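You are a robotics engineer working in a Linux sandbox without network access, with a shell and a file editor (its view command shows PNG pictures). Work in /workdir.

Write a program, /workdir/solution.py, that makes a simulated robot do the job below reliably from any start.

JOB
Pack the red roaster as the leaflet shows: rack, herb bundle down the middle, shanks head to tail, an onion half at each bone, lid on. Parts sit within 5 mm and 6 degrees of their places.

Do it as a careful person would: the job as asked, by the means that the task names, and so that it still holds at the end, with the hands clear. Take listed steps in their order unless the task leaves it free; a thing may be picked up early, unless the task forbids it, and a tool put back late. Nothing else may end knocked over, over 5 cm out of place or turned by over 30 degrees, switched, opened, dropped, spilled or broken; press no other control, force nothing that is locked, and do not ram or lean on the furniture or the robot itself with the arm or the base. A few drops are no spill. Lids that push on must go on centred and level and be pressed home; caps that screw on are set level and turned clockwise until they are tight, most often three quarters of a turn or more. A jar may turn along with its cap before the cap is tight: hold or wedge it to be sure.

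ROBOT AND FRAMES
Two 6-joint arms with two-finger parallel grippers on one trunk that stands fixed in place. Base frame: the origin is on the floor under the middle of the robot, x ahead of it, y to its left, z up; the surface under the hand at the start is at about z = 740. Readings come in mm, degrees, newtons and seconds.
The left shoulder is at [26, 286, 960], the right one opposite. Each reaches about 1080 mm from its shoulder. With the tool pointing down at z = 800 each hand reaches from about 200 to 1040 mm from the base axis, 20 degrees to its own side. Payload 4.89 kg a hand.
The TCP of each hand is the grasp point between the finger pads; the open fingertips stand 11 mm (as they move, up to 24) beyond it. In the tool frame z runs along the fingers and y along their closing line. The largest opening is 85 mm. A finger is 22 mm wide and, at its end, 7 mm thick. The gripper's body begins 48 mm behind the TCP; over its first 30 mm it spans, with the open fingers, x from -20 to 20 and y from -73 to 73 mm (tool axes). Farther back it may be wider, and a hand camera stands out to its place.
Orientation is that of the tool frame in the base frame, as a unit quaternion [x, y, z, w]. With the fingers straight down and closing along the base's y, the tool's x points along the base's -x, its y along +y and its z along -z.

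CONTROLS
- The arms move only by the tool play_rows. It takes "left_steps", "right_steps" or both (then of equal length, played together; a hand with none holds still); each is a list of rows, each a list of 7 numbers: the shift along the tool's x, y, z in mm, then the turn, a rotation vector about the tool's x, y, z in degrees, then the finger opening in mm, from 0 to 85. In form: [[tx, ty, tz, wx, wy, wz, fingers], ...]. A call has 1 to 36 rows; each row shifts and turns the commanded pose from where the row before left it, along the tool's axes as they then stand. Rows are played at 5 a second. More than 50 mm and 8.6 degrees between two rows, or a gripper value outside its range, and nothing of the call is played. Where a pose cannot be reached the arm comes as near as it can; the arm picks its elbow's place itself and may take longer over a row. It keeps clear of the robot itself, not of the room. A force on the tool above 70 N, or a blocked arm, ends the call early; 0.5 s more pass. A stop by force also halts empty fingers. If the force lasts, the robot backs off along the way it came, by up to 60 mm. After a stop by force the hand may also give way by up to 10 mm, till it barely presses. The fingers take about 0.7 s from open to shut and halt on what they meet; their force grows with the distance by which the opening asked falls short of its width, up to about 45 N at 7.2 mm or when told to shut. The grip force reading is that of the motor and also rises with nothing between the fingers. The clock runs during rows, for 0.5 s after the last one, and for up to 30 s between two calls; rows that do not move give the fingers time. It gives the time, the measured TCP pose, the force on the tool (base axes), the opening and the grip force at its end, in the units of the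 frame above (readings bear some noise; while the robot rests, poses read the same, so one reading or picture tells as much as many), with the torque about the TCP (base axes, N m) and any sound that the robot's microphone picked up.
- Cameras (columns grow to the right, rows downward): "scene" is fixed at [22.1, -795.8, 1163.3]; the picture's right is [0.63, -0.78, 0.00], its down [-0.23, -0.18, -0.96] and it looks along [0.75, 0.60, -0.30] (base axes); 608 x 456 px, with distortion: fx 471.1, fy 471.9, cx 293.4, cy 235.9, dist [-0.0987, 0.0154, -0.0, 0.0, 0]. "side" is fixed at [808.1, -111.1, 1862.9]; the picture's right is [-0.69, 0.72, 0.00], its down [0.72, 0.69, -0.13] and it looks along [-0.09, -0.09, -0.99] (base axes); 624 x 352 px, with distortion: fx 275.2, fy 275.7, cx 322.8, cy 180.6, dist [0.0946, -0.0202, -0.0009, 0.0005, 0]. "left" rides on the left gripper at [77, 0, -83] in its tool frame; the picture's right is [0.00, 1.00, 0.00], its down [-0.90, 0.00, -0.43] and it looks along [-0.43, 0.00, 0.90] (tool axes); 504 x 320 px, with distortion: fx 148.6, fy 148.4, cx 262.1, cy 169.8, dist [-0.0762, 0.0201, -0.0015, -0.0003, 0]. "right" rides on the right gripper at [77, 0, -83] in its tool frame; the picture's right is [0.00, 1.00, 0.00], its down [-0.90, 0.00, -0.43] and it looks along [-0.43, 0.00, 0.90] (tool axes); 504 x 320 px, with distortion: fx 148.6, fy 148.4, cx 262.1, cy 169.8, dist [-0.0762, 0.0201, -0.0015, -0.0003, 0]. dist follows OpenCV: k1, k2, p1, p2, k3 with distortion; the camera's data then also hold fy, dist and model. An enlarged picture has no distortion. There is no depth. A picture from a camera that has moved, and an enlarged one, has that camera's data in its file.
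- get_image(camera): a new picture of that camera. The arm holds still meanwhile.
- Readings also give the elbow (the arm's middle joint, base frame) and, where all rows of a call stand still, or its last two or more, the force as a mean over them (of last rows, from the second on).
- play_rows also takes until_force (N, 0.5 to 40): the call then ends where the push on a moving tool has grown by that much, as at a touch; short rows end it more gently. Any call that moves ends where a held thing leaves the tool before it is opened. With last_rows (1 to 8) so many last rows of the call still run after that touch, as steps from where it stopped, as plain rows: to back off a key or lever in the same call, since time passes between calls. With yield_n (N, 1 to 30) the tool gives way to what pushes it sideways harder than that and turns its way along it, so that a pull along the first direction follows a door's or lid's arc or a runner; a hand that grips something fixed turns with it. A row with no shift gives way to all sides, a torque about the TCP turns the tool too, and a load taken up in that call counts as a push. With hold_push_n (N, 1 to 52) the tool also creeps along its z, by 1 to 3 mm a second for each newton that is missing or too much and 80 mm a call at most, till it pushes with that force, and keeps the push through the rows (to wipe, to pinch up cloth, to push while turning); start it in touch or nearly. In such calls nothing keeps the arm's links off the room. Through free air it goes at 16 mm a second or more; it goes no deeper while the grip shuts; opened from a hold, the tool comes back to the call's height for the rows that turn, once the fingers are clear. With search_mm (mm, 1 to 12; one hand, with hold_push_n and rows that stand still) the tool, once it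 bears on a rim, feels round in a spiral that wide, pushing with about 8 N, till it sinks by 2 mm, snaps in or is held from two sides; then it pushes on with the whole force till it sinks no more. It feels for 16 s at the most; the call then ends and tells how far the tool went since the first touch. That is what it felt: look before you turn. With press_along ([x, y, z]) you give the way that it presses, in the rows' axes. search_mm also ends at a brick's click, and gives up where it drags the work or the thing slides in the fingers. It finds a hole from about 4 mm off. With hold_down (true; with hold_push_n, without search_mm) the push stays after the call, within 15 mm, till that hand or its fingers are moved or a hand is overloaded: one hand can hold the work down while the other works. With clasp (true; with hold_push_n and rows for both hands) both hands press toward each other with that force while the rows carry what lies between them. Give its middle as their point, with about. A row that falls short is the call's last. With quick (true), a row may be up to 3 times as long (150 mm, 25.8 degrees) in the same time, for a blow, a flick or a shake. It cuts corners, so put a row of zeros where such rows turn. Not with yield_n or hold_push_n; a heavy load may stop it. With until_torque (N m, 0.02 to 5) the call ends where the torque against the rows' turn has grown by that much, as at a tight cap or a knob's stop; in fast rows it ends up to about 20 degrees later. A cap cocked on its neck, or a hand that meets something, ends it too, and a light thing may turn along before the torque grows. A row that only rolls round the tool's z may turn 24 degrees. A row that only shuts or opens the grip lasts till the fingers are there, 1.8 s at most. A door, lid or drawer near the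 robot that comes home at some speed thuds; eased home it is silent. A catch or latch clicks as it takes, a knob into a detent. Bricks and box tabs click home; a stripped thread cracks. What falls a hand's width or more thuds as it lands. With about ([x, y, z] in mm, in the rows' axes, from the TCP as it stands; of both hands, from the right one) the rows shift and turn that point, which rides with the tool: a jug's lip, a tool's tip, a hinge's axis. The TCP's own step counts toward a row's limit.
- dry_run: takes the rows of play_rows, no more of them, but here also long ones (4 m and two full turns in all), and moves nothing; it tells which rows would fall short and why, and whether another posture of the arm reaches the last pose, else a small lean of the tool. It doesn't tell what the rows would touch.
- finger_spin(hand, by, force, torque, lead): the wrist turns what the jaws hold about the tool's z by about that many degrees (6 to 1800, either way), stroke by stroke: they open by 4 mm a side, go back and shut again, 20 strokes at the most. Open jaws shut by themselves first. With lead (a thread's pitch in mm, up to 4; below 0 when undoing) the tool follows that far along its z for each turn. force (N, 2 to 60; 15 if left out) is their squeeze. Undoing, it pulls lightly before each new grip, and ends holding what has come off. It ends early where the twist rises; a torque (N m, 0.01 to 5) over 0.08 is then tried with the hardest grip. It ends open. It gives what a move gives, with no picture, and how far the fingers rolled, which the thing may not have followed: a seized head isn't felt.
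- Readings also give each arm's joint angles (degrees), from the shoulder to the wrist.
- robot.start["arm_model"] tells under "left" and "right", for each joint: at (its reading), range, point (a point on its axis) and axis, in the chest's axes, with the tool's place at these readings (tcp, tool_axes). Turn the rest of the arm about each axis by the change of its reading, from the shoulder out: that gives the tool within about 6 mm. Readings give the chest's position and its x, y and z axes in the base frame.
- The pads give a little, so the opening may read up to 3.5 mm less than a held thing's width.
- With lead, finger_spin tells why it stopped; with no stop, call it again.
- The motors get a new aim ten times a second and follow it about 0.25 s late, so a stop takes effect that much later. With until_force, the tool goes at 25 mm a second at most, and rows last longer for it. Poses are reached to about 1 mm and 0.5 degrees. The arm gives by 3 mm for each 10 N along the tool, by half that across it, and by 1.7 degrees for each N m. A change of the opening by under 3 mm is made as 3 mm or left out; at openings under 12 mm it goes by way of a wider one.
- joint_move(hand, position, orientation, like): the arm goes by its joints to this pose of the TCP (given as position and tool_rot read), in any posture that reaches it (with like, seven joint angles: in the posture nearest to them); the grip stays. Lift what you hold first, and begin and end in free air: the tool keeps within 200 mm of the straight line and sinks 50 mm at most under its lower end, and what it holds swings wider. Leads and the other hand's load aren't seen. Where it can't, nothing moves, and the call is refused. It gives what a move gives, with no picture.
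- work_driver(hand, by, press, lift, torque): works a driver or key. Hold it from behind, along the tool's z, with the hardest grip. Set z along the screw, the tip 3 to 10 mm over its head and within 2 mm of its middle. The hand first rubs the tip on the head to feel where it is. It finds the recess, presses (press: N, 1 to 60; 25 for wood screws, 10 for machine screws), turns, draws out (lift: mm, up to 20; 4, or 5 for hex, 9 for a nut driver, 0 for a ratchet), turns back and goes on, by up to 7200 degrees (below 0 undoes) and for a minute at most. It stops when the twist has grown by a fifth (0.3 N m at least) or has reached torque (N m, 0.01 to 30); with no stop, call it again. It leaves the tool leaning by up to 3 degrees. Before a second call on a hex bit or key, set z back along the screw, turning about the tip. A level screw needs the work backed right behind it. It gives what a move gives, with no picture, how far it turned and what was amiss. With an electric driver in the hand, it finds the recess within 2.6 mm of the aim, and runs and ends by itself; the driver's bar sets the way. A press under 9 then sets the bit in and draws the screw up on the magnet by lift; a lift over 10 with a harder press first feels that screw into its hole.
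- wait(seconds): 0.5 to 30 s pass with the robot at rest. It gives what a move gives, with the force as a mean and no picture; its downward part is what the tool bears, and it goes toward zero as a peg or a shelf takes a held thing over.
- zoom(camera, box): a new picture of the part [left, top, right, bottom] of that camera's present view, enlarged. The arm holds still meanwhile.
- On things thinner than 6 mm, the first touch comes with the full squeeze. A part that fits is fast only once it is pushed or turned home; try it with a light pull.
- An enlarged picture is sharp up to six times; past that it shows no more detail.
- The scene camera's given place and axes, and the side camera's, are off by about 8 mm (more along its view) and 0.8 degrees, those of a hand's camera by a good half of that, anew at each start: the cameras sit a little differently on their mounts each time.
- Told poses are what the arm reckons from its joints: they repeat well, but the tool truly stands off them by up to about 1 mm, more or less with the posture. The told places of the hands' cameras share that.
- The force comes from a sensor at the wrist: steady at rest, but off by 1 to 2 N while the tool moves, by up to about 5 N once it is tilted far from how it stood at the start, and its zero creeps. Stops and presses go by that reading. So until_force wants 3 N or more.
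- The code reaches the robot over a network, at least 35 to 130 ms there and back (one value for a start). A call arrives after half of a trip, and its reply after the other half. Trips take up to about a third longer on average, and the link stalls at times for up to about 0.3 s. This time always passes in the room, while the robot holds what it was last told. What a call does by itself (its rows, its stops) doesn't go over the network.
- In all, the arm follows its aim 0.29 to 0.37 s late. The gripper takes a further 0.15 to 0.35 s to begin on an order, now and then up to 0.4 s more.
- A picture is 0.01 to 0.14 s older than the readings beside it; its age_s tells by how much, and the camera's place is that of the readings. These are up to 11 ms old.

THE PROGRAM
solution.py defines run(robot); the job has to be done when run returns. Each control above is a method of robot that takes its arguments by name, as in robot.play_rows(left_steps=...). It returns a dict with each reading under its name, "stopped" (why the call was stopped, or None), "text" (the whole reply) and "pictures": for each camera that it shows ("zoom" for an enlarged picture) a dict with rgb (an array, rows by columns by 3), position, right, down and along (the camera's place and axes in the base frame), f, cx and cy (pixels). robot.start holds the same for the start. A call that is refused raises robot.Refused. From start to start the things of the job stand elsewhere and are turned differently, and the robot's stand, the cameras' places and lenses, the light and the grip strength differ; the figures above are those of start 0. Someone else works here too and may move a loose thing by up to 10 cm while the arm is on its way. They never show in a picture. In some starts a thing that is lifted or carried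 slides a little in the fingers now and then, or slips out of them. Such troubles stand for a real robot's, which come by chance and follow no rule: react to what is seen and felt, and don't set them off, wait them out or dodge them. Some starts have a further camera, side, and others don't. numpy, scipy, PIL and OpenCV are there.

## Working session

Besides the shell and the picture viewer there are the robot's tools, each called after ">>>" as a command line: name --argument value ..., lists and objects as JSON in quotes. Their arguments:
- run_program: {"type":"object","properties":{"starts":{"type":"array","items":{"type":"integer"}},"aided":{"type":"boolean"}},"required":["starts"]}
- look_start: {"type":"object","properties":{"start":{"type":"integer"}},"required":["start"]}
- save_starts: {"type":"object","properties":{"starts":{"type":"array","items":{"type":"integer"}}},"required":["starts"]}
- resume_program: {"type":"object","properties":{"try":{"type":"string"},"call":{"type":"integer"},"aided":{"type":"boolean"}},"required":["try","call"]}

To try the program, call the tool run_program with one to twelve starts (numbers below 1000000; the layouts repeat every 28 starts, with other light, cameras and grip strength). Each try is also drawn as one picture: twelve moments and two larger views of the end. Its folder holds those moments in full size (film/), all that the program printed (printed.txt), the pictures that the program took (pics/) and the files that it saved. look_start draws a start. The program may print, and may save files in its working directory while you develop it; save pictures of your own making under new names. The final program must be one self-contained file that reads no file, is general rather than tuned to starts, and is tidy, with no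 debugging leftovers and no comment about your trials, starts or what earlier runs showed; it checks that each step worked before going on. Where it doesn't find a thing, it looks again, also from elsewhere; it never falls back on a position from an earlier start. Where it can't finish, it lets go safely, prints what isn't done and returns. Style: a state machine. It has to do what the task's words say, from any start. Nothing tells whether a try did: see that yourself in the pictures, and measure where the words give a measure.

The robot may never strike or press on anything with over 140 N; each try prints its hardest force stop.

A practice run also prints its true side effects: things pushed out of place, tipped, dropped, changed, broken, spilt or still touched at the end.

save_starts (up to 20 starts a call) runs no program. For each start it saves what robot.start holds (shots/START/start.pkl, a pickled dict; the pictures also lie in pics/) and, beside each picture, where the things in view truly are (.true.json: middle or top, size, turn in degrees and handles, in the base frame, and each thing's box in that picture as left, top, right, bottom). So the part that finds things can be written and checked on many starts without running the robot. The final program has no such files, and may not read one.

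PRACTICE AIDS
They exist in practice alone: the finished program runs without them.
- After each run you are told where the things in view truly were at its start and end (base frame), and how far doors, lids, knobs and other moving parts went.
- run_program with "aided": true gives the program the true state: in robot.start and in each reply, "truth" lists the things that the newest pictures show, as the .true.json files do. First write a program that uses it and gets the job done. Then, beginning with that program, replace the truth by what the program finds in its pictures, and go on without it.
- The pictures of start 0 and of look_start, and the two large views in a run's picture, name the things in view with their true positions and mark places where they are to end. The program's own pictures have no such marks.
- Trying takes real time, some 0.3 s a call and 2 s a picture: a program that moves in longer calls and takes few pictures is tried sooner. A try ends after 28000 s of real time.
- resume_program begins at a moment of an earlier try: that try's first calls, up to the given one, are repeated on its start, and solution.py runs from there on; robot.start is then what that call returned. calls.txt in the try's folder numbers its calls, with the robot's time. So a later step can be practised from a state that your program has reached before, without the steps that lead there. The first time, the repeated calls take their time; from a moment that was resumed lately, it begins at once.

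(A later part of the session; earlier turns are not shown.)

View /workdir/runs/002_start1/pics/000_scene.png

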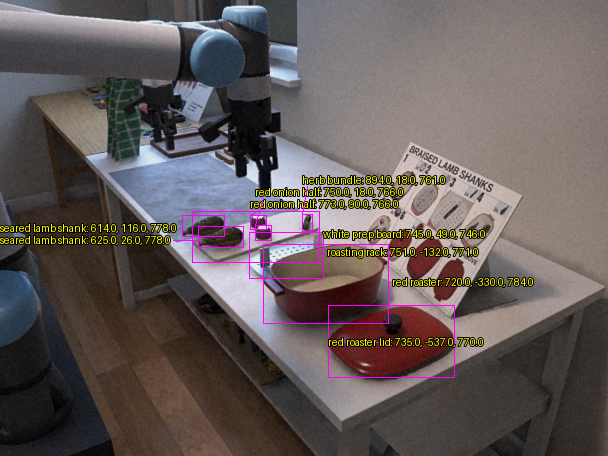

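```bash
cd /workdir; cat > tab.py <<'E'
import json,glob,pickle
for s in range(28):
    seen={}
    for f in sorted(glob.glob(f'shots/{s}/pics/*.true.json')):
        for t in json.load(open(f))['things']:
            seen[(t['name'],tuple(t['centre']))]=t
    st=pickle.load(open(f'shots/{s}/start.pkl','rb'))
    print('---',s,list(st['pictures']),st['left_position'],st['right_position'], {c:(p['rgb'].shape[:2],p['f']) for c,p in st['pictures'].items()})
    for k in sorted(seen):
        t=seen[k]; print('   ',t['name'],t['centre'],t['size'],t['yaw'],t['tilt'],t['foot_top_z'],{a:b for a,b in t.items() if a not in('name','centre','size','yaw','tilt','foot_top_z','box')} or '')
E
python3 tab.py
```

```text
--- 0 ['scene', 'right', 'left', 'side'] [537.2, 159.5, 1030.6] [585.9, -298.6, 1072.0] {'scene': ((456, 608), 471.1), 'right': ((320, 504), 148.6), 'left': ((320, 504), 148.6), 'side': ((352, 624), 275.2)}
    herb bundle [970.0, 122.0, 761.0] [21.0, 90.0, 18.0] 180.0 0 [752.0, 770.0] 
    red onion half [834.0, 146.0, 763.0] [46.0, 46.0, 28.0] 82.0 26 [739.0, 786.0] 
    red onion half [839.0, 13.0, 766.0] [46.0, 46.0, 28.0] 86.0 0 [752.0, 780.0] 
    red roaster [752.0, -324.0, 784.0] [180.0, 290.0, 88.0] -88.0 0 [740.0, 828.0] 
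    red roaster lid [753.0, -538.0, 770.0] [184.0, 254.0, 60.0] -89.0 0 [740.0, 800.0] 
    roasting rack [750.0, -125.0, 771.0] [149.0, 219.0, 62.0] -95.0 0 [740.0, 802.0] 
    seared lamb shank [723.0, 23.0, 778.0] [125.0, 54.0, 52.0] -1.0 0 [752.0, 804.0] 
    seared lamb shank [724.0, 101.0, 778.0] [125.0, 54.0, 52.0] -1.0 0 [752.0, 804.0] 
    white prep board [815.0, 61.0, 746.0] [150.0, 340.0, 12.0] -91.0 0 [740.0, 752.0] 
--- 1 ['scene', 'right', 'left', 'side'] [539.1, 153.0, 1026.1] [530.0, -354.3, 1081.8] {'scene': ((456, 608), 569.8), 'right': ((320, 504), 148.6), 'left': ((320, 504), 148.6), 'side': ((352, 624), 417.8)}
    herb bundle [894.0, 18.0, 761.0] [21.0, 90.0, 18.0] -41.0 0 [752.0, 770.0] 
    red onion half [750.0, 18.0, 766.0] [46.0, 46.0, 28.0] -170.0 0 [752.0, 780.0] 
    red onion half [773.0, 90.0, 766.0] [46.0, 46.0, 28.0] -87.0 0 [752.0, 780.0] 
    red roaster [720.0, -330.0, 784.0] [180.0, 290.0, 88.0] -94.0 0 [740.0, 828.0] 
    red roaster lid [735.0, -537.0, 770.0] [184.0, 254.0, 60.0] -90.0 0 [740.0, 800.0] 
    roasting rack [751.0, -132.0, 771.0] [149.0, 219.0, 62.0] -92.0 0 [740.0, 802.0] 
    seared lamb shank [614.0, 116.0, 778.0] [125.0, 54.0, 52.0] -180.0 0 [752.0, 804.0] 
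    seared lamb shank [625.0, 26.0, 778.0] [125.0, 54.0, 52.0] 175.0 0 [752.0, 804.0] 
    white prep board [745.0, 49.0, 746.0] [150.0, 340.0, 12.0] -87.0 0 [740.0, 752.0] 
--- 2 ['scene', 'right', 'left', 'side'] [636.8, 177.0, 1056.2] [624.8, -246.6, 1039.1] {'scene': ((456, 608), 545.9), 'right': ((320, 504), 148.6), 'left': ((320, 504), 148.6), 'side': ((352, 624), 418.4)}
    herb bundle [914.0, 136.0, 761.0] [21.0, 90.0, 18.0] -112.0 0 [752.0, 770.0] 
    red onion half [759.0, 44.0, 766.0] [46.0, 46.0, 28.0] -91.0 0 [752.0, 780.0] 
    red onion half [775.0, 140.0, 766.0] [46.0, 46.0, 28.0] -88.0 0 [752.0, 780.0] 
    red roaster [718.0, -278.0, 784.0] [180.0, 290.0, 88.0] -90.0 0 [740.0, 828.0] 
    red roaster lid [754.0, -501.0, 770.0] [184.0, 254.0, 60.0] -91.0 0 [740.0, 800.0] 
    roasting rack [669.0, -90.0, 771.0] [149.0, 219.0, 62.0] -89.0 0 [740.0, 802.0] 
    seared lamb shank [656.0, 57.0, 778.0] [125.0, 54.0, 52.0] 2.0 0 [752.0, 804.0] 
    seared lamb shank [685.0, 231.0, 762.0] [125.0, 54.0, 52.0] 155.0 81 [718.0, 805.0] 
    white prep board [746.0, 100.0, 746.0] [150.0, 340.0, 12.0] -88.0 0 [740.0, 752.0] 
--- 3 ['scene', 'right', 'left', 'side'] [510.8, 232.1, 1115.1] [531.5, -178.2, 1029.1] {'scene': ((456, 608), 569.8), 'right': ((320, 504), 148.6), 'left': ((320, 504), 148.6), 'side': ((352, 624), 398.1)}
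    herb bundle [971.0, 204.0, 761.0] [21.0, 90.0, 18.0] -59.0 0 [752.0, 770.0] 
    red onion half [859.0, 97.0, 766.0] [46.0, 46.0, 28.0] 151.0 0 [752.0, 780.0] 
    red onion half [865.0, 192.0, 766.0] [46.0, 46.0, 28.0] -90.0 0 [752.0, 780.0] 
    red roaster [841.0, -236.0, 784.0] [180.0, 290.0, 88.0] -88.0 0 [740.0, 828.0] 
    red roaster lid [802.0, -441.0, 770.0] [184.0, 254.0, 60.0] -89.0 0 [740.0, 800.0] 
    roasting rack [855.0, -44.0, 771.0] [149.0, 219.0, 62.0] -90.0 0 [740.0, 802.0] 
    seared lamb shank [743.0, 114.0, 778.0] [125.0, 54.0, 52.0] 0.0 0 [752.0, 804.0] 
    seared lamb shank [752.0, 197.0, 778.0] [125.0, 54.0, 52.0] 165.0 0 [752.0, 804.0] 
--- 4 ['scene', 'right', 'left', 'side'] [614.6, 268.6, 1104.8] [671.6, -254.9, 1028.3] {'scene': ((456, 608), 569.8), 'right': ((320, 504), 148.6), 'left': ((320, 504), 148.6), 'side': ((352, 624), 360.0)}
    herb bundle [1049.0, 70.0, 761.0] [21.0, 90.0, 18.0] -72.0 0 [752.0, 770.0] 
    red onion half [912.0, 73.0, 766.0] [46.0, 46.0, 28.0] -90.0 0 [752.0, 780.0] 
    red onion half [913.0, 151.0, 766.0] [46.0, 46.0, 28.0] -90.0 0 [752.0, 780.0] 
    red roaster [883.0, -262.0, 784.0] [180.0, 290.0, 88.0] -90.0 0 [740.0, 828.0] 
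    red roaster lid [886.0, -478.0, 770.0] [184.0, 254.0, 60.0] -85.0 0 [740.0, 800.0] 
    roasting rack [833.0, -65.0, 771.0] [149.0, 219.0, 62.0] -94.0 0 [740.0, 802.0] 
    seared lamb shank [790.0, 74.0, 778.0] [125.0, 54.0, 52.0] 0.0 0 [752.0, 804.0] 
    seared lamb shank [791.0, 152.0, 778.0] [125.0, 54.0, 52.0] 0.0 0 [752.0, 804.0] 
--- 5 ['scene', 'right', 'left', 'side'] [545.9, 380.9, 1057.6] [539.4, -153.5, 1044.4] {'scene': ((456, 608), 569.8), 'right': ((320, 504), 148.6), 'left': ((320, 504), 148.6), 'side': ((352, 624), 413.9)}
    herb bundle [983.0, 187.0, 749.0] [21.0, 90.0, 18.0] -69.0 0 [740.0, 758.0] 
    red onion half [876.0, 319.0, 766.0] [46.0, 46.0, 28.0] 40.0 0 [752.0, 780.0] 
    red onion half [889.0, 159.0, 760.0] [46.0, 46.0, 28.0] 169.0 17 [738.0, 781.0] 
    red roaster [788.0, -135.0, 784.0] [180.0, 290.0, 88.0] -90.0 0 [740.0, 828.0] 
    red roaster lid [779.0, -339.0, 770.0] [184.0, 254.0, 60.0] -88.0 0 [740.0, 800.0] 
    roasting rack [724.0, 67.0, 771.0] [149.0, 219.0, 62.0] 98.0 0 [740.0, 802.0] 
    seared lamb shank [675.0, 212.0, 778.0] [125.0, 54.0, 52.0] -16.0 0 [752.0, 804.0] 
    seared lamb shank [678.0, 317.0, 778.0] [125.0, 54.0, 52.0] -177.0 0 [752.0, 804.0] 
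    white prep board [785.0, 255.0, 746.0] [150.0, 340.0, 12.0] -89.0 0 [740.0, 752.0] 
--- 6 ['scene', 'right', 'left', 'side'] [655.4, 344.6, 1034.5] [531.8, -177.5, 1031.3] {'scene': ((456, 608), 474.0), 'right': ((320, 504), 148.6), 'left': ((320, 504), 148.6), 'side': ((352, 624), 358.4)}
    herb bundle [939.0, 145.0, 761.0] [21.0, 90.0, 18.0] -5.0 0 [752.0, 770.0] 
    red onion half [816.0, 109.0, 766.0] [46.0, 46.0, 28.0] -91.0 0 [752.0, 780.0] 
    red onion half [818.0, 186.0, 766.0] [46.0, 46.0, 28.0] -91.0 0 [752.0, 780.0] 
    red roaster [790.0, -216.0, 784.0] [180.0, 290.0, 88.0] -93.0 0 [740.0, 828.0] 
    red roaster lid [710.0, -438.0, 770.0] [184.0, 254.0, 60.0] 83.0 0 [740.0, 800.0] 
    roasting rack [785.0, -25.0, 771.0] [149.0, 219.0, 62.0] -90.0 0 [740.0, 802.0] 
    seared lamb shank [605.0, 28.0, 765.0] [125.0, 54.0, 52.0] -103.0 15 [723.0, 807.0] 
    seared lamb shank [661.0, 211.0, 778.0] [125.0, 54.0, 52.0] -171.0 0 [752.0, 804.0] 
    white prep board [787.0, 148.0, 746.0] [150.0, 340.0, 12.0] -91.0 0 [740.0, 752.0] 
--- 7 ['scene', 'right', 'left', 'side'] [660.2, 315.0, 1008.1] [542.0, -144.2, 1024.7] {'scene': ((456, 608), 516.0), 'right': ((320, 504), 148.6), 'left': ((320, 504), 148.6), 'side': ((352, 624), 455.7)}
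    herb bundle [1010.0, 241.0, 761.0] [21.0, 90.0, 18.0] 153.0 0 [752.0, 770.0] 
    red onion half [913.0, 154.0, 766.0] [46.0, 46.0, 28.0] -15.0 0 [752.0, 780.0] 
    red onion half [925.0, 252.0, 766.0] [46.0, 46.0, 28.0] 101.0 0 [752.0, 780.0] 
    red roaster [857.0, -174.0, 784.0] [180.0, 290.0, 88.0] -84.0 0 [740.0, 828.0] 
    red roaster lid [885.0, -387.0, 770.0] [184.0, 254.0, 60.0] -90.0 0 [740.0, 800.0] 
    roasting rack [885.0, 25.0, 771.0] [149.0, 219.0, 62.0] -90.0 0 [740.0, 802.0] 
    seared lamb shank [811.0, 166.0, 778.0] [125.0, 54.0, 52.0] -2.0 0 [752.0, 804.0] 
    seared lamb shank [813.0, 244.0, 778.0] [125.0, 54.0, 52.0] -2.0 0 [752.0, 804.0] 
    white prep board [904.0, 202.0, 746.0] [150.0, 340.0, 12.0] -92.0 0 [740.0, 752.0] 
--- 8 ['scene', 'right', 'left', 'side'] [628.9, 206.3, 1072.4] [525.3, -313.4, 1114.5] {'scene': ((456, 608), 560.2), 'right': ((320, 504), 148.6), 'left': ((320, 504), 148.6), 'side': ((352, 624), 429.8)}
    herb bundle [941.0, 150.0, 761.0] [21.0, 90.0, 18.0] -135.0 0 [752.0, 770.0] 
    red onion half [802.0, 170.0, 766.0] [46.0, 46.0, 28.0] -165.0 0 [752.0, 780.0] 
    red onion half [815.0, 64.0, 766.0] [46.0, 46.0, 28.0] -90.0 0 [752.0, 780.0] 
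    red roaster [753.0, -274.0, 784.0] [180.0, 290.0, 88.0] -92.0 0 [740.0, 828.0] 
    red roaster lid [761.0, -482.0, 770.0] [184.0, 254.0, 60.0] -90.0 0 [740.0, 800.0] 
    roasting rack [805.0, -65.0, 771.0] [149.0, 219.0, 62.0] -92.0 0 [740.0, 802.0] 
    seared lamb shank [653.0, 221.0, 762.0] [125.0, 54.0, 52.0] -7.0 110 [722.0, 802.0] 
    seared lamb shank [693.0, 64.0, 778.0] [125.0, 54.0, 52.0] 0.0 0 [752.0, 804.0] 
    white prep board [785.0, 103.0, 746.0] [150.0, 340.0, 12.0] -90.0 0 [740.0, 752.0] 
--- 9 ['scene', 'right', 'left', 'side'] [609.6, 112.1, 1035.3] [541.8, -380.9, 1068.0] {'scene': ((456, 608), 566.9), 'right': ((320, 504), 148.6), 'left': ((320, 504), 148.6), 'side': ((352, 624), 462.7)}
    herb bundle [942.0, 58.0, 761.0] [21.0, 90.0, 18.0] -55.0 0 [752.0, 770.0] 
    red onion half [800.0, 92.0, 766.0] [46.0, 46.0, 28.0] 2.0 0 [752.0, 780.0] 
    red onion half [818.0, 17.0, 766.0] [46.0, 46.0, 28.0] -90.0 0 [752.0, 780.0] 
    red roaster [754.0, -318.0, 784.0] [180.0, 290.0, 88.0] -90.0 0 [740.0, 828.0] 
    red roaster lid [824.0, -527.0, 770.0] [184.0, 254.0, 60.0] -87.0 0 [740.0, 800.0] 
    roasting rack [783.0, -128.0, 771.0] [149.0, 219.0, 62.0] -91.0 0 [740.0, 802.0] 
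    seared lamb shank [696.0, 17.0, 778.0] [125.0, 54.0, 52.0] 0.0 0 [752.0, 804.0] 
    seared lamb shank [696.0, 95.0, 778.0] [125.0, 54.0, 52.0] 0.0 0 [752.0, 804.0] 
    white prep board [788.0, 56.0, 746.0] [150.0, 340.0, 12.0] -90.0 0 [740.0, 752.0] 
--- 10 ['scene', 'right', 'left', 'side'] [515.8, 219.2, 1106.0] [541.5, -145.7, 1021.9] {'scene': ((456, 608), 561.4), 'right': ((320, 504), 148.6), 'left': ((320, 504), 148.6), 'side': ((352, 624), 472.6)}
    herb bundle [924.0, 267.0, 761.0] [21.0, 90.0, 18.0] 38.0 0 [752.0, 770.0] 
    red onion half [845.0, 254.0, 766.0] [46.0, 46.0, 28.0] -70.0 0 [752.0, 780.0] 
    red onion half [908.0, 157.0, 766.0] [46.0, 46.0, 28.0] 146.0 0 [752.0, 780.0] 
    red roaster [779.0, -176.0, 784.0] [180.0, 290.0, 88.0] -90.0 0 [740.0, 828.0] 
    red roaster lid [800.0, -388.0, 770.0] [184.0, 254.0, 60.0] -85.0 0 [740.0, 800.0] 
    roasting rack [805.0, 15.0, 771.0] [149.0, 219.0, 62.0] -93.0 0 [740.0, 802.0] 
    seared lamb shank [717.0, 237.0, 778.0] [125.0, 54.0, 52.0] 166.0 0 [752.0, 804.0] 
    seared lamb shank [762.0, 152.0, 778.0] [125.0, 54.0, 52.0] -1.0 0 [752.0, 804.0] 
--- 11 ['scene', 'right', 'left', 'side'] [616.1, 284.1, 1091.4] [506.3, -240.7, 1102.1] {'scene': ((456, 608), 464.4), 'right': ((320, 504), 148.6), 'left': ((320, 504), 148.6), 'side': ((352, 624), 456.2)}
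    herb bundle [982.0, 132.0, 761.0] [21.0, 90.0, 18.0] 96.0 0 [752.0, 770.0] 
    red onion half [851.0, 158.0, 766.0] [46.0, 46.0, 28.0] -89.0 0 [752.0, 780.0] 
    red onion half [901.0, 242.0, 766.0] [46.0, 46.0, 28.0] 102.0 0 [752.0, 780.0] 
    red roaster [838.0, -180.0, 784.0] [180.0, 290.0, 88.0] -91.0 0 [740.0, 828.0] 
    red roaster lid [824.0, -392.0, 770.0] [184.0, 254.0, 60.0] -89.0 0 [740.0, 800.0] 
    roasting rack [816.0, 18.0, 771.0] [149.0, 219.0, 62.0] -87.0 0 [740.0, 802.0] 
    seared lamb shank [691.0, 276.0, 778.0] [125.0, 54.0, 52.0] 122.0 0 [752.0, 804.0] 
    seared lamb shank [729.0, 155.0, 778.0] [125.0, 54.0, 52.0] 1.0 0 [752.0, 804.0] 
    white prep board [820.0, 197.0, 746.0] [150.0, 340.0, 12.0] -89.0 0 [740.0, 752.0] 
--- 12 ['scene', 'right', 'left', 'side'] [573.5, 236.4, 1051.8] [512.8, -226.4, 1109.8] {'scene': ((456, 608), 569.8), 'right': ((320, 504), 148.6), 'left': ((320, 504), 148.6), 'side': ((352, 624), 436.1)}
    herb bundle [948.0, 59.0, 761.0] [21.0, 90.0, 18.0] 58.0 0 [752.0, 770.0] 
    red onion half [765.0, 72.0, 766.0] [46.0, 46.0, 28.0] -90.0 0 [752.0, 780.0] 
    red onion half [820.0, 132.0, 766.0] [46.0, 46.0, 28.0] 91.0 0 [752.0, 780.0] 
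    red roaster [791.0, -268.0, 784.0] [180.0, 290.0, 88.0] -92.0 0 [740.0, 828.0] 
    red roaster lid [787.0, -480.0, 770.0] [184.0, 254.0, 60.0] -90.0 0 [740.0, 800.0] 
    roasting rack [817.0, -73.0, 771.0] [149.0, 219.0, 62.0] -92.0 0 [740.0, 802.0] 
    seared lamb shank [625.0, -24.0, 766.0] [125.0, 54.0, 52.0] -88.0 1 [739.0, 793.0] 
    seared lamb shank [705.0, 143.0, 778.0] [125.0, 54.0, 52.0] 1.0 0 [752.0, 804.0] 
    white prep board [797.0, 106.0, 746.0] [150.0, 340.0, 12.0] -89.0 0 [740.0, 752.0] 
--- 13 ['scene', 'right', 'left', 'side'] [641.5, 416.6, 1014.1] [656.1, -152.9, 1043.2] {'scene': ((456, 608), 444.2), 'right': ((320, 504), 148.6), 'left': ((320, 504), 148.6), 'side': ((352, 624), 415.3)}
    herb bundle [926.0, 201.0, 761.0] [21.0, 90.0, 18.0] -71.0 0 [752.0, 770.0] 
    red onion half [806.0, 262.0, 766.0] [46.0, 46.0, 28.0] -122.0 0 [752.0, 780.0] 
    red onion half [836.0, 155.0, 766.0] [46.0, 46.0, 28.0] -100.0 0 [752.0, 780.0] 
    red roaster [791.0, -161.0, 784.0] [180.0, 290.0, 88.0] -89.0 0 [740.0, 828.0] 
    red roaster lid [784.0, -385.0, 770.0] [184.0, 254.0, 60.0] -101.0 0 [740.0, 800.0] 
    roasting rack [765.0, 21.0, 771.0] [149.0, 219.0, 62.0] -90.0 0 [740.0, 802.0] 
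    seared lamb shank [642.0, 177.0, 778.0] [125.0, 54.0, 52.0] 179.0 0 [752.0, 804.0] 
    seared lamb shank [687.0, 247.0, 778.0] [125.0, 54.0, 52.0] -2.0 0 [752.0, 804.0] 
    white prep board [777.0, 205.0, 746.0] [150.0, 340.0, 12.0] -92.0 0 [740.0, 752.0] 
--- 14 ['scene', 'right', 'left', 'side'] [616.3, 352.7, 1075.6] [597.7, -269.6, 1108.5] {'scene': ((456, 608), 546.6), 'right': ((320, 504), 148.6), 'left': ((320, 504), 148.6), 'side': ((352, 624), 338.8)}
    herb bundle [1033.0, 223.0, 749.0] [21.0, 90.0, 18.0] 176.0 0 [740.0, 758.0] 
    red onion half [872.0, 171.0, 766.0] [46.0, 46.0, 28.0] 171.0 0 [752.0, 780.0] 
    red onion half [903.0, 255.0, 766.0] [46.0, 46.0, 28.0] 151.0 0 [752.0, 780.0] 
    red roaster [825.0, -187.0, 784.0] [180.0, 290.0, 88.0] -90.0 0 [740.0, 828.0] 
    red roaster lid [772.0, -397.0, 770.0] [184.0, 254.0, 60.0] -88.0 0 [740.0, 800.0] 
    roasting rack [792.0, 23.0, 771.0] [149.0, 219.0, 62.0] -80.0 0 [740.0, 802.0] 
    seared lamb shank [730.0, 173.0, 778.0] [125.0, 54.0, 52.0] -2.0 0 [752.0, 804.0] 
    seared lamb shank [732.0, 251.0, 778.0] [125.0, 54.0, 52.0] -2.0 0 [752.0, 804.0] 
    white prep board [823.0, 210.0, 746.0] [150.0, 340.0, 12.0] -92.0 0 [740.0, 752.0] 
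--- 15 ['scene', 'right', 'left', 'side'] [635.0, 356.1, 1087.6] [523.0, -203.9, 1054.8] {'scene': ((456, 608), 569.8), 'right': ((320, 504), 148.6), 'left': ((320, 504), 148.6), 'side': ((352, 624), 472.6)}
    herb bundle [1021.0, 226.0, 761.0] [21.0, 90.0, 18.0] 141.0 0 [752.0, 770.0] 
    red onion half [945.0, 206.0, 766.0] [46.0, 46.0, 28.0] -92.0 0 [752.0, 780.0] 
    red onion half [948.0, 284.0, 766.0] [46.0, 46.0, 28.0] -92.0 0 [752.0, 780.0] 
    red roaster [849.0, -129.0, 784.0] [180.0, 290.0, 88.0] -88.0 0 [740.0, 828.0] 
    red roaster lid [878.0, -345.0, 770.0] [184.0, 254.0, 60.0] -92.0 0 [740.0, 800.0] 
    roasting rack [895.0, 65.0, 771.0] [149.0, 219.0, 62.0] -86.0 0 [740.0, 802.0] 
    seared lamb shank [824.0, 210.0, 778.0] [125.0, 54.0, 52.0] -2.0 0 [752.0, 804.0] 
    seared lamb shank [826.0, 288.0, 778.0] [125.0, 54.0, 52.0] -2.0 0 [752.0, 804.0] 
--- 16 ['scene', 'right', 'left', 'side'] [551.2, 100.9, 1021.7] [580.8, -362.2, 1023.0] {'scene': ((456, 608), 502.7), 'right': ((320, 504), 148.6), 'left': ((320, 504), 148.6), 'side': ((352, 624), 331.9)}
    herb bundle [973.0, 21.0, 761.0] [21.0, 90.0, 18.0] 59.0 0 [752.0, 770.0] 
    red onion half [877.0, 3.0, 766.0] [46.0, 46.0, 28.0] -90.0 0 [752.0, 780.0] 
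    red onion half [877.0, 81.0, 766.0] [46.0, 46.0, 28.0] -90.0 0 [752.0, 780.0] 
    red roaster [839.0, -310.0, 784.0] [180.0, 290.0, 88.0] -91.0 0 [740.0, 828.0] 
    red roaster lid [800.0, -533.0, 770.0] [184.0, 254.0, 60.0] 94.0 0 [740.0, 800.0] 
    roasting rack [835.0, -125.0, 771.0] [149.0, 219.0, 62.0] -90.0 0 [740.0, 802.0] 
    seared lamb shank [647.0, -72.0, 761.0] [125.0, 54.0, 52.0] -74.0 81 [717.0, 804.0] 
    seared lamb shank [742.0, 101.0, 778.0] [125.0, 54.0, 52.0] 119.0 0 [752.0, 804.0] 
    white prep board [847.0, 42.0, 746.0] [150.0, 340.0, 12.0] -90.0 0 [740.0, 752.0] 
--- 17 ['scene', 'right', 'left', 'side'] [610.2, 362.9, 1006.4] [626.5, -155.3, 1076.3] {'scene': ((456, 608), 473.9), 'right': ((320, 504), 148.6), 'left': ((320, 504), 148.6), 'side': ((352, 624), 301.4)}
    herb bundle [980.0, 151.0, 761.0] [21.0, 90.0, 18.0] -92.0 0 [752.0, 770.0] 
    red onion half [862.0, 148.0, 766.0] [46.0, 46.0, 28.0] -177.0 0 [752.0, 780.0] 
    red onion half [912.0, 262.0, 766.0] [46.0, 46.0, 28.0] 63.0 0 [752.0, 780.0] 
    red roaster [821.0, -163.0, 784.0] [180.0, 290.0, 88.0] -88.0 0 [740.0, 828.0] 
    red roaster lid [781.0, -395.0, 770.0] [184.0, 254.0, 60.0] -91.0 0 [740.0, 800.0] 
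    roasting rack [822.0, 25.0, 771.0] [149.0, 219.0, 62.0] -90.0 0 [740.0, 802.0] 
    seared lamb shank [744.0, 170.0, 778.0] [125.0, 54.0, 52.0] 1.0 0 [752.0, 804.0] 
    seared lamb shank [757.0, 282.0, 778.0] [125.0, 54.0, 52.0] 117.0 0 [752.0, 804.0] 
    white prep board [835.0, 211.0, 746.0] [150.0, 340.0, 12.0] -89.0 0 [740.0, 752.0] 
--- 18 ['scene', 'right', 'left', 'side'] [592.7, 180.3, 1056.6] [662.0, -419.4, 1037.4] {'scene': ((456, 608), 496.9), 'right': ((320, 504), 148.6), 'left': ((320, 504), 148.6), 'side': ((352, 624), 404.5)}
    herb bundle [931.0, 112.0, 761.0] [21.0, 90.0, 18.0] 82.0 0 [752.0, 770.0] 
    red onion half [811.0, 97.0, 766.0] [46.0, 46.0, 28.0] -88.0 0 [752.0, 780.0] 
    red onion half [833.0, 6.0, 766.0] [46.0, 46.0, 28.0] 48.0 0 [752.0, 780.0] 
    red roaster [773.0, -315.0, 784.0] [180.0, 290.0, 88.0] -87.0 0 [740.0, 828.0] 
    red roaster lid [788.0, -525.0, 770.0] [184.0, 254.0, 60.0] -88.0 0 [740.0, 800.0] 
    roasting rack [761.0, -123.0, 771.0] [149.0, 219.0, 62.0] -90.0 0 [740.0, 802.0] 
    seared lamb shank [692.0, 15.0, 778.0] [125.0, 54.0, 52.0] 2.0 0 [752.0, 804.0] 
    seared lamb shank [696.0, 139.0, 778.0] [125.0, 54.0, 52.0] 85.0 0 [752.0, 804.0] 
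    white prep board [782.0, 57.0, 746.0] [150.0, 340.0, 12.0] -88.0 0 [740.0, 752.0] 
--- 19 ['scene', 'right', 'left', 'side'] [535.1, 169.6, 1045.9] [639.7, -224.8, 1024.1] {'scene': ((456, 608), 525.8), 'right': ((320, 504), 148.6), 'left': ((320, 504), 148.6), 'side': ((352, 624), 395.5)}
    herb bundle [956.0, 119.0, 761.0] [21.0, 90.0, 18.0] 156.0 0 [752.0, 770.0] 
    red onion half [881.0, 194.0, 766.0] [46.0, 46.0, 28.0] -88.0 0 [752.0, 780.0] 
    red onion half [883.0, 116.0, 766.0] [46.0, 46.0, 28.0] -88.0 0 [752.0, 780.0] 
    red roaster [804.0, -219.0, 784.0] [180.0, 290.0, 88.0] -92.0 0 [740.0, 828.0] 
    red roaster lid [828.0, -430.0, 770.0] [184.0, 254.0, 60.0] -88.0 0 [740.0, 800.0] 
    roasting rack [853.0, -22.0, 771.0] [149.0, 219.0, 62.0] -90.0 0 [740.0, 802.0] 
    seared lamb shank [669.0, 30.0, 765.0] [125.0, 54.0, 52.0] -96.0 5 [734.0, 797.0] 
    seared lamb shank [804.0, 200.0, 778.0] [125.0, 54.0, 52.0] 87.0 0 [752.0, 804.0] 
    white prep board [852.0, 154.0, 746.0] [150.0, 340.0, 12.0] -88.0 0 [740.0, 752.0] 
--- 20 ['scene', 'right', 'left', 'side'] [603.4, 307.3, 1100.5] [531.3, -177.9, 1107.2] {'scene': ((456, 608), 569.8), 'right': ((320, 504), 148.6), 'left': ((320, 504), 148.6), 'side': ((352, 624), 472.6)}
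    herb bundle [1075.0, 249.0, 761.0] [21.0, 90.0, 18.0] 142.0 0 [752.0, 770.0] 
    red onion half [924.0, 247.0, 766.0] [46.0, 46.0, 28.0] 87.0 0 [752.0, 780.0] 
    red onion half [941.0, 157.0, 766.0] [46.0, 46.0, 28.0] -88.0 0 [752.0, 780.0] 
    red roaster [897.0, -180.0, 784.0] [180.0, 290.0, 88.0] -85.0 0 [740.0, 828.0] 
    red roaster lid [870.0, -409.0, 770.0] [184.0, 254.0, 60.0] -87.0 0 [740.0, 800.0] 
    roasting rack [885.0, 25.0, 771.0] [149.0, 219.0, 62.0] -90.0 0 [740.0, 802.0] 
    seared lamb shank [811.0, 278.0, 778.0] [125.0, 54.0, 52.0] 94.0 0 [752.0, 804.0] 
    seared lamb shank [819.0, 153.0, 778.0] [125.0, 54.0, 52.0] 2.0 0 [752.0, 804.0] 
--- 21 ['scene', 'right', 'left', 'side'] [554.3, 346.1, 1076.1] [596.9, -176.6, 1067.7] {'scene': ((456, 608), 508.3), 'right': ((320, 504), 148.6), 'left': ((320, 504), 148.6), 'side': ((352, 624), 472.6)}
    herb bundle [930.0, 231.0, 749.0] [21.0, 90.0, 18.0] -169.0 60 [735.0, 763.0] 
    red onion half [764.0, 216.0, 766.0] [46.0, 46.0, 28.0] -92.0 0 [752.0, 780.0] 
    red onion half [783.0, 326.0, 766.0] [46.0, 46.0, 28.0] 32.0 0 [752.0, 780.0] 
    red roaster [761.0, -120.0, 784.0] [180.0, 290.0, 88.0] -91.0 0 [740.0, 828.0] 
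    red roaster lid [707.0, -380.0, 770.0] [184.0, 254.0, 60.0] 102.0 0 [740.0, 800.0] 
    roasting rack [760.0, 67.0, 771.0] [149.0, 219.0, 62.0] -88.0 0 [740.0, 802.0] 
    seared lamb shank [563.0, 362.0, 761.0] [125.0, 54.0, 52.0] -134.0 103 [718.0, 805.0] 
    seared lamb shank [642.0, 220.0, 778.0] [125.0, 54.0, 52.0] -2.0 0 [752.0, 804.0] 
    white prep board [736.0, 256.0, 746.0] [150.0, 340.0, 12.0] -92.0 0 [740.0, 752.0] 
--- 22 ['scene', 'right', 'left', 'side'] [536.8, 162.3, 1009.5] [700.7, -389.3, 1052.3] {'scene': ((456, 608), 497.6), 'right': ((320, 504), 148.6), 'left': ((320, 504), 148.6), 'side': ((352, 624), 472.6)}
    herb bundle [883.0, 158.0, 761.0] [21.0, 90.0, 18.0] 54.0 0 [752.0, 770.0] 
    red onion half [791.0, 151.0, 766.0] [46.0, 46.0, 28.0] 99.0 0 [752.0, 780.0] 
    red onion half [865.0, 64.0, 766.0] [46.0, 46.0, 28.0] -90.0 0 [752.0, 780.0] 
    red roaster [852.0, -262.0, 784.0] [180.0, 290.0, 88.0] -88.0 0 [740.0, 828.0] 
    red roaster lid [854.0, -503.0, 770.0] [184.0, 254.0, 60.0] -89.0 0 [740.0, 800.0] 
    roasting rack [835.0, -75.0, 771.0] [149.0, 219.0, 62.0] -90.0 0 [740.0, 802.0] 
    seared lamb shank [689.0, 148.0, 778.0] [125.0, 54.0, 52.0] 180.0 0 [752.0, 804.0] 
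    seared lamb shank [743.0, 64.0, 778.0] [125.0, 54.0, 52.0] 0.0 0 [752.0, 804.0] 
    white prep board [835.0, 103.0, 746.0] [150.0, 340.0, 12.0] -90.0 0 [740.0, 752.0] 
--- 23 ['scene', 'right', 'left', 'side'] [515.7, 220.3, 1064.2] [502.1, -249.5, 1069.4] {'scene': ((456, 608), 565.2), 'right': ((320, 504), 148.6), 'left': ((320, 504), 148.6), 'side': ((352, 624), 391.4)}
    herb bundle [935.0, 175.0, 761.0] [21.0, 90.0, 18.0] 112.0 0 [752.0, 770.0] 
    red onion half [834.0, 220.0, 766.0] [46.0, 46.0, 28.0] 29.0 0 [752.0, 780.0] 
    red onion half [891.0, 105.0, 766.0] [46.0, 46.0, 28.0] -16.0 0 [752.0, 780.0] 
    red roaster [778.0, -228.0, 784.0] [180.0, 290.0, 88.0] -90.0 0 [740.0, 828.0] 
    red roaster lid [763.0, -446.0, 770.0] [184.0, 254.0, 60.0] 83.0 0 [740.0, 800.0] 
    roasting rack [777.0, -37.0, 771.0] [149.0, 219.0, 62.0] -92.0 0 [740.0, 802.0] 
    seared lamb shank [723.0, 183.0, 778.0] [125.0, 54.0, 52.0] 1.0 0 [752.0, 804.0] 
    seared lamb shank [725.0, 105.0, 778.0] [125.0, 54.0, 52.0] 1.0 0 [752.0, 804.0] 
    white prep board [816.0, 146.0, 746.0] [150.0, 340.0, 12.0] -89.0 0 [740.0, 752.0] 
--- 24 ['scene', 'right', 'left', 'side'] [516.9, 217.4, 1078.2] [567.2, -276.9, 1082.6] {'scene': ((456, 608), 475.1), 'right': ((320, 504), 148.6), 'left': ((320, 504), 148.6), 'side': ((352, 624), 381.4)}
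    herb bundle [928.0, 87.0, 761.0] [21.0, 90.0, 18.0] 74.0 0 [752.0, 770.0] 
    red onion half [816.0, 227.0, 766.0] [46.0, 46.0, 28.0] 101.0 0 [752.0, 780.0] 
    red onion half [833.0, 104.0, 766.0] [46.0, 46.0, 28.0] 34.0 0 [752.0, 780.0] 
    red roaster [756.0, -221.0, 784.0] [180.0, 290.0, 88.0] -93.0 0 [740.0, 828.0] 
    red roaster lid [770.0, -444.0, 770.0] [184.0, 254.0, 60.0] -88.0 0 [740.0, 800.0] 
    roasting rack [785.0, -25.0, 771.0] [149.0, 219.0, 62.0] -90.0 0 [740.0, 802.0] 
    seared lamb shank [638.0, 224.0, 778.0] [125.0, 54.0, 52.0] 1.0 0 [752.0, 804.0] 
    seared lamb shank [693.0, 114.0, 778.0] [125.0, 54.0, 52.0] 0.0 0 [752.0, 804.0] 
    white prep board [785.0, 153.0, 746.0] [150.0, 340.0, 12.0] -90.0 0 [740.0, 752.0] 
--- 25 ['scene', 'right', 'left', 'side'] [629.1, 343.5, 1033.7] [550.6, -104.9, 1056.4] {'scene': ((456, 608), 523.2), 'right': ((320, 504), 148.6), 'left': ((320, 504), 148.6), 'side': ((352, 624), 387.5)}
    herb bundle [1022.0, 234.0, 757.0] [21.0, 90.0, 18.0] -119.0 15 [737.0, 777.0] 
    red onion half [846.0, 288.0, 766.0] [46.0, 46.0, 28.0] 102.0 0 [752.0, 780.0] 
    red onion half [922.0, 246.0, 766.0] [46.0, 46.0, 28.0] -173.0 0 [752.0, 780.0] 
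    red roaster [857.0, -127.0, 784.0] [180.0, 290.0, 88.0] -91.0 0 [740.0, 828.0] 
    red roaster lid [835.0, -337.0, 770.0] [184.0, 254.0, 60.0] -90.0 0 [740.0, 800.0] 
    roasting rack [831.0, 60.0, 771.0] [149.0, 219.0, 62.0] -90.0 0 [740.0, 802.0] 
    seared lamb shank [727.0, 309.0, 778.0] [125.0, 54.0, 52.0] -12.0 0 [752.0, 804.0] 
    seared lamb shank [745.0, 205.0, 778.0] [125.0, 54.0, 52.0] 3.0 0 [752.0, 804.0] 
    white prep board [834.0, 250.0, 746.0] [150.0, 340.0, 12.0] -87.0 0 [740.0, 752.0] 
--- 26 ['scene', 'right', 'left', 'side'] [639.5, 349.8, 1059.9] [548.0, -247.5, 1084.0] {'scene': ((456, 608), 569.8), 'right': ((320, 504), 148.6), 'left': ((320, 504), 148.6), 'side': ((352, 624), 472.6)}
    herb bundle [1020.0, 181.0, 761.0] [21.0, 90.0, 18.0] -45.0 0 [752.0, 770.0] 
    red onion half [925.0, 110.0, 766.0] [46.0, 46.0, 28.0] -40.0 0 [752.0, 780.0] 
    red onion half [928.0, 197.0, 766.0] [46.0, 46.0, 28.0] 160.0 0 [752.0, 780.0] 
    red roaster [829.0, -225.0, 784.0] [180.0, 290.0, 88.0] -89.0 0 [740.0, 828.0] 
    red roaster lid [846.0, -443.0, 770.0] [184.0, 254.0, 60.0] -93.0 0 [740.0, 800.0] 
    roasting rack [863.0, -27.0, 771.0] [149.0, 219.0, 62.0] -92.0 0 [740.0, 802.0] 
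    seared lamb shank [771.0, 218.0, 778.0] [125.0, 54.0, 52.0] 32.0 0 [752.0, 804.0] 
    seared lamb shank [784.0, 117.0, 778.0] [125.0, 54.0, 52.0] 1.0 0 [752.0, 804.0] 
    white prep board [875.0, 158.0, 746.0] [150.0, 340.0, 12.0] -89.0 0 [740.0, 752.0] 
--- 27 ['scene', 'right', 'left', 'side'] [521.3, 206.4, 1091.4] [597.8, -332.5, 1017.5] {'scene': ((456, 608), 504.5), 'right': ((320, 504), 148.6), 'left': ((320, 504), 148.6), 'side': ((352, 624), 472.6)}
    herb bundle [892.0, 83.0, 761.0] [21.0, 90.0, 18.0] 88.0 0 [752.0, 770.0] 
    red onion half [770.0, 131.0, 766.0] [46.0, 46.0, 28.0] -90.0 0 [752.0, 780.0] 
    red onion half [773.0, 65.0, 766.0] [46.0, 46.0, 28.0] -93.0 0 [752.0, 780.0] 
    red roaster [747.0, -276.0, 784.0] [180.0, 290.0, 88.0] -85.0 0 [740.0, 828.0] 
    red roaster lid [671.0, -500.0, 770.0] [184.0, 254.0, 60.0] -90.0 0 [740.0, 800.0] 
    roasting rack [673.0, -81.0, 771.0] [149.0, 219.0, 62.0] 89.0 0 [740.0, 802.0] 
    seared lamb shank [599.0, 141.0, 778.0] [125.0, 54.0, 52.0] 10.0 0 [752.0, 804.0] 
    seared lamb shank [648.0, 54.0, 778.0] [125.0, 54.0, 52.0] 0.0 0 [752.0, 804.0] 
    white prep board [740.0, 92.0, 746.0] [150.0, 340.0, 12.0] -90.0 0 [740.0, 752.0] 
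```

```bash
cd /workdir; cat > solution.py <<'E'
import numpy as np
def run(robot):
    print(robot.start.get('truth'))
    r=robot.zoom(camera='scene',box=[325,140,515,300])
    print(r['text']); print({k:v for k,v in r['pictures']['zoom'].items() if k!='rgb'}, r['pictures']['zoom']['rgb'].shape)
    r=robot.zoom(camera='scene',box=[150,210,300,310])
    r=robot.zoom(camera='scene',box=[270,230,510,390])
    r=robot.zoom(camera='side',box=[150,170,290,310])
    r=robot.zoom(camera='side',box=[220,100,410,310])
    r=robot.zoom(camera='right',box=[210,135,295,240])
    print(r['text']); print({k:v for k,v in r['pictures']['zoom'].items() if k!='rgb'}, r['pictures']['zoom']['rgb'].shape)
    r=robot.zoom(camera='right',box=[280,135,365,240])
    r=robot.zoom(camera='left',box=[195,165,280,265])
    print(r.keys())
    print(r.get('truth'))
E
```

```text
(no output)
```

>>> run_program --starts '[0]' --aided true

```text
start 0: the program ran to its end; ended at 0 s after 8 calls; force stops 0; side effects: none; picture: runs/004_start0/film.png
truly, at the start (base frame, mm): red roaster middle [752.0, -324.0, 784.0], turned -88.0 degrees; roasting rack middle [750.0, -125.0, 771.0], turned -95.0 degrees; seared lamb shank middle [724.0, 101.0, 778.0], turned -1.0 degrees; red onion half middle [834.0, 146.0, 763.0], turned 82.0 degrees; seared lamb shank middle [723.0, 23.0, 778.0], turned -1.0 degrees; red onion half middle [839.0, 13.0, 766.0], turned 86.0 degrees; herb bundle middle [970.0, 122.0, 761.0], turned 180.0 degrees; red roaster lid middle [753.0, -538.0, 770.0], turned -89.0 degrees; white prep board middle [815.0, 61.0, 746.0], turned -91.0 degrees
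truly, at the end (base frame, mm): red roaster middle [752.0, -324.0, 784.0], turned -88.0 degrees; roasting rack middle [750.0, -125.0, 771.0], turned -95.0 degrees; seared lamb shank middle [724.0, 101.0, 778.0], turned -1.0 degrees; red onion half middle [834.0, 146.0, 763.0], turned 82.0 degrees; seared lamb shank middle [723.0, 23.0, 778.0], turned -1.0 degrees; red onion half middle [839.0, 13.0, 766.0], turned 86.0 degrees; herb bundle middle [970.0, 122.0, 761.0], turned 180.0 degrees; red roaster lid middle [753.0, -538.0, 770.0], turned -89.0 degrees; white prep board middle [815.0, 61.0, 746.0], turned -91.0 degrees
28.0], 'yaw': 86.0, 'tilt': 0, 'foot_top_z': [752.0, 780.0]}, {'name': 'herb bundle', 'centre': [970.0, 122.0, 761.0], 'size': [21.0, 90.0, 18.0], 'yaw': 180.0, 'tilt': 0, 'foot_top_z': [752.0, 770.0]}, {'name': 'red roaster lid', 'centre': [753.0, -538.0, 770.0], 'size': [184.0, 254.0, 60.0], 'yaw': -89.0, 'tilt': 0, 'foot_top_z': [740.0, 800.0]}, {'name': 'white prep board', 'centre': [815.0, 61.0, 746.0], 'size': [150.0, 340.0, 12.0], 'yaw': -91.0, 'tilt': 0, 'foot_top_z': [740.0, 752.0]}]
2.77 times; it has an f, cx and cy of its own
{'position': array([  22.1, -795.8, 1163.3]), 'right': array([ 0.6257, -0.7801,  0.    ]), 'down': array([-0.2305, -0.1849, -0.9553]), 'along': array([ 0.7452,  0.5977, -0.2955]), 'f': 1306.4, 'cx': -55.5, 'cy': 272.6, 'age_s': 0.084} (454, 608, 3)
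2.97 times; it has an f, cx and cy of its own
{'position': array([ 508.7, -298.1, 1155.4]), 'right': array([0.0018, 1.    , 0.0011]), 'down': array([ 0.9028, -0.0021,  0.4301]), 'along': array([ 4.301e-01,  2.000e-04, -9.028e-01]), 'f': 440.8, 'cx': 281.4, 'cy': 104.5, 'age_s': 0.083} (319, 504, 3)
dict_keys(['stopped', 'text', '3.05 times; it has an f, cx and cy of its own', 'truth', 'pictures'])
[{'name': 'red roaster', 'centre': [752.0, -324.0, 784.0], 'size': [180.0, 290.0, 88.0], 'yaw': -88.0, 'tilt': 0, 'foot_top_z': [740.0, 828.0]}, {'name': 'roasting rack', 'centre': [750.0, -125.0, 771.0], 'size': [149.0, 219.0, 62.0], 'yaw': -95.0, 'tilt': 0, 'foot_top_z': [740.0, 802.0]}, {'name': 'seared lamb shank', 'centre': [724.0, 101.0, 778.0], 'size': [125.0, 54.0, 52.0], 'yaw': -1.0, 'tilt': 0, 'foot_top_z': [752.0, 804.0]}, {'name': 'red onion half', 'centre': [834.0, 146.0, 763.0], 'size': [46.0, 46.0, 28.0], 'yaw': 82.0, 'tilt': 26, 'foot_top_z': [739.0, 786.0]}, {'name': 'seared lamb shank', 'centre': [723.0, 23.0, 778.0], 'size': [125.0, 54.0, 52.0], 'yaw': -1.0, 'tilt': 0, 'foot_top_z': [752.0, 804.0]}, {'name': 'red onion half', 'centre': [839.0, 13.0, 766.0], 'size': [46.0, 46.0, 28.0], 'yaw': 86.0, 'tilt': 0, 'foot_top_z': [752.0, 780.0]}, {'name': 'herb bundle', 'centre': [970.0, 122.0, 761.0], 'size': [21.0, 90.0, 18.0], 'yaw': 180.0, 'tilt': 0, 'foot_top_z': [752.0, 770.0]}, {'name': 'red roaster lid', 'centre': [753.0, -538.0, 770.0], 'size': [184.0, 254.0, 60.0], 'yaw': -89.0, 'tilt': 0, 'foot_top_z': [740.0, 800.0]}, {'name': 'white prep board', 'centre': [815.0, 61.0, 746.0], 'size': [150.0, 340.0, 12.0], 'yaw': -91.0, 'tilt': 0, 'foot_top_z': [740.0, 752.0]}]
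```

```bash
cd /workdir; ls -R runs/004_start0; cat runs/004_start0/calls.txt
```

```text
runs/004_start0:
calls.txt
film
film.png
pics
printed.txt
solution.py

runs/004_start0/film:
00_0s.png
01_0s.png
02_0s.png
03_0s.png
04_0s.png
05_0s.png
06_0s.png
07_0s.png
08_0s.png
09_0s.png
10_0s.png
11_0s.png

runs/004_start0/pics:
000_left.json
000_left.png
000_right.json
000_right.png
000_scene.json
000_scene.png
000_side.json
000_side.png
001_zoom.json
001_zoom.png
002_zoom.json
002_zoom.png
003_zoom.json
003_zoom.png
004_zoom.json
004_zoom.png
005_zoom.json
005_zoom.png
006_zoom.json
006_zoom.png
007_zoom.json
007_zoom.png
008_zoom.json
008_zoom.png
1 0.1 s zoom
2 0.1 s zoom
3 0.1 s zoom
4 0.2 s zoom
5 0.2 s zoom
6 0.3 s zoom
7 0.3 s zoom
8 0.4 s zoom
```

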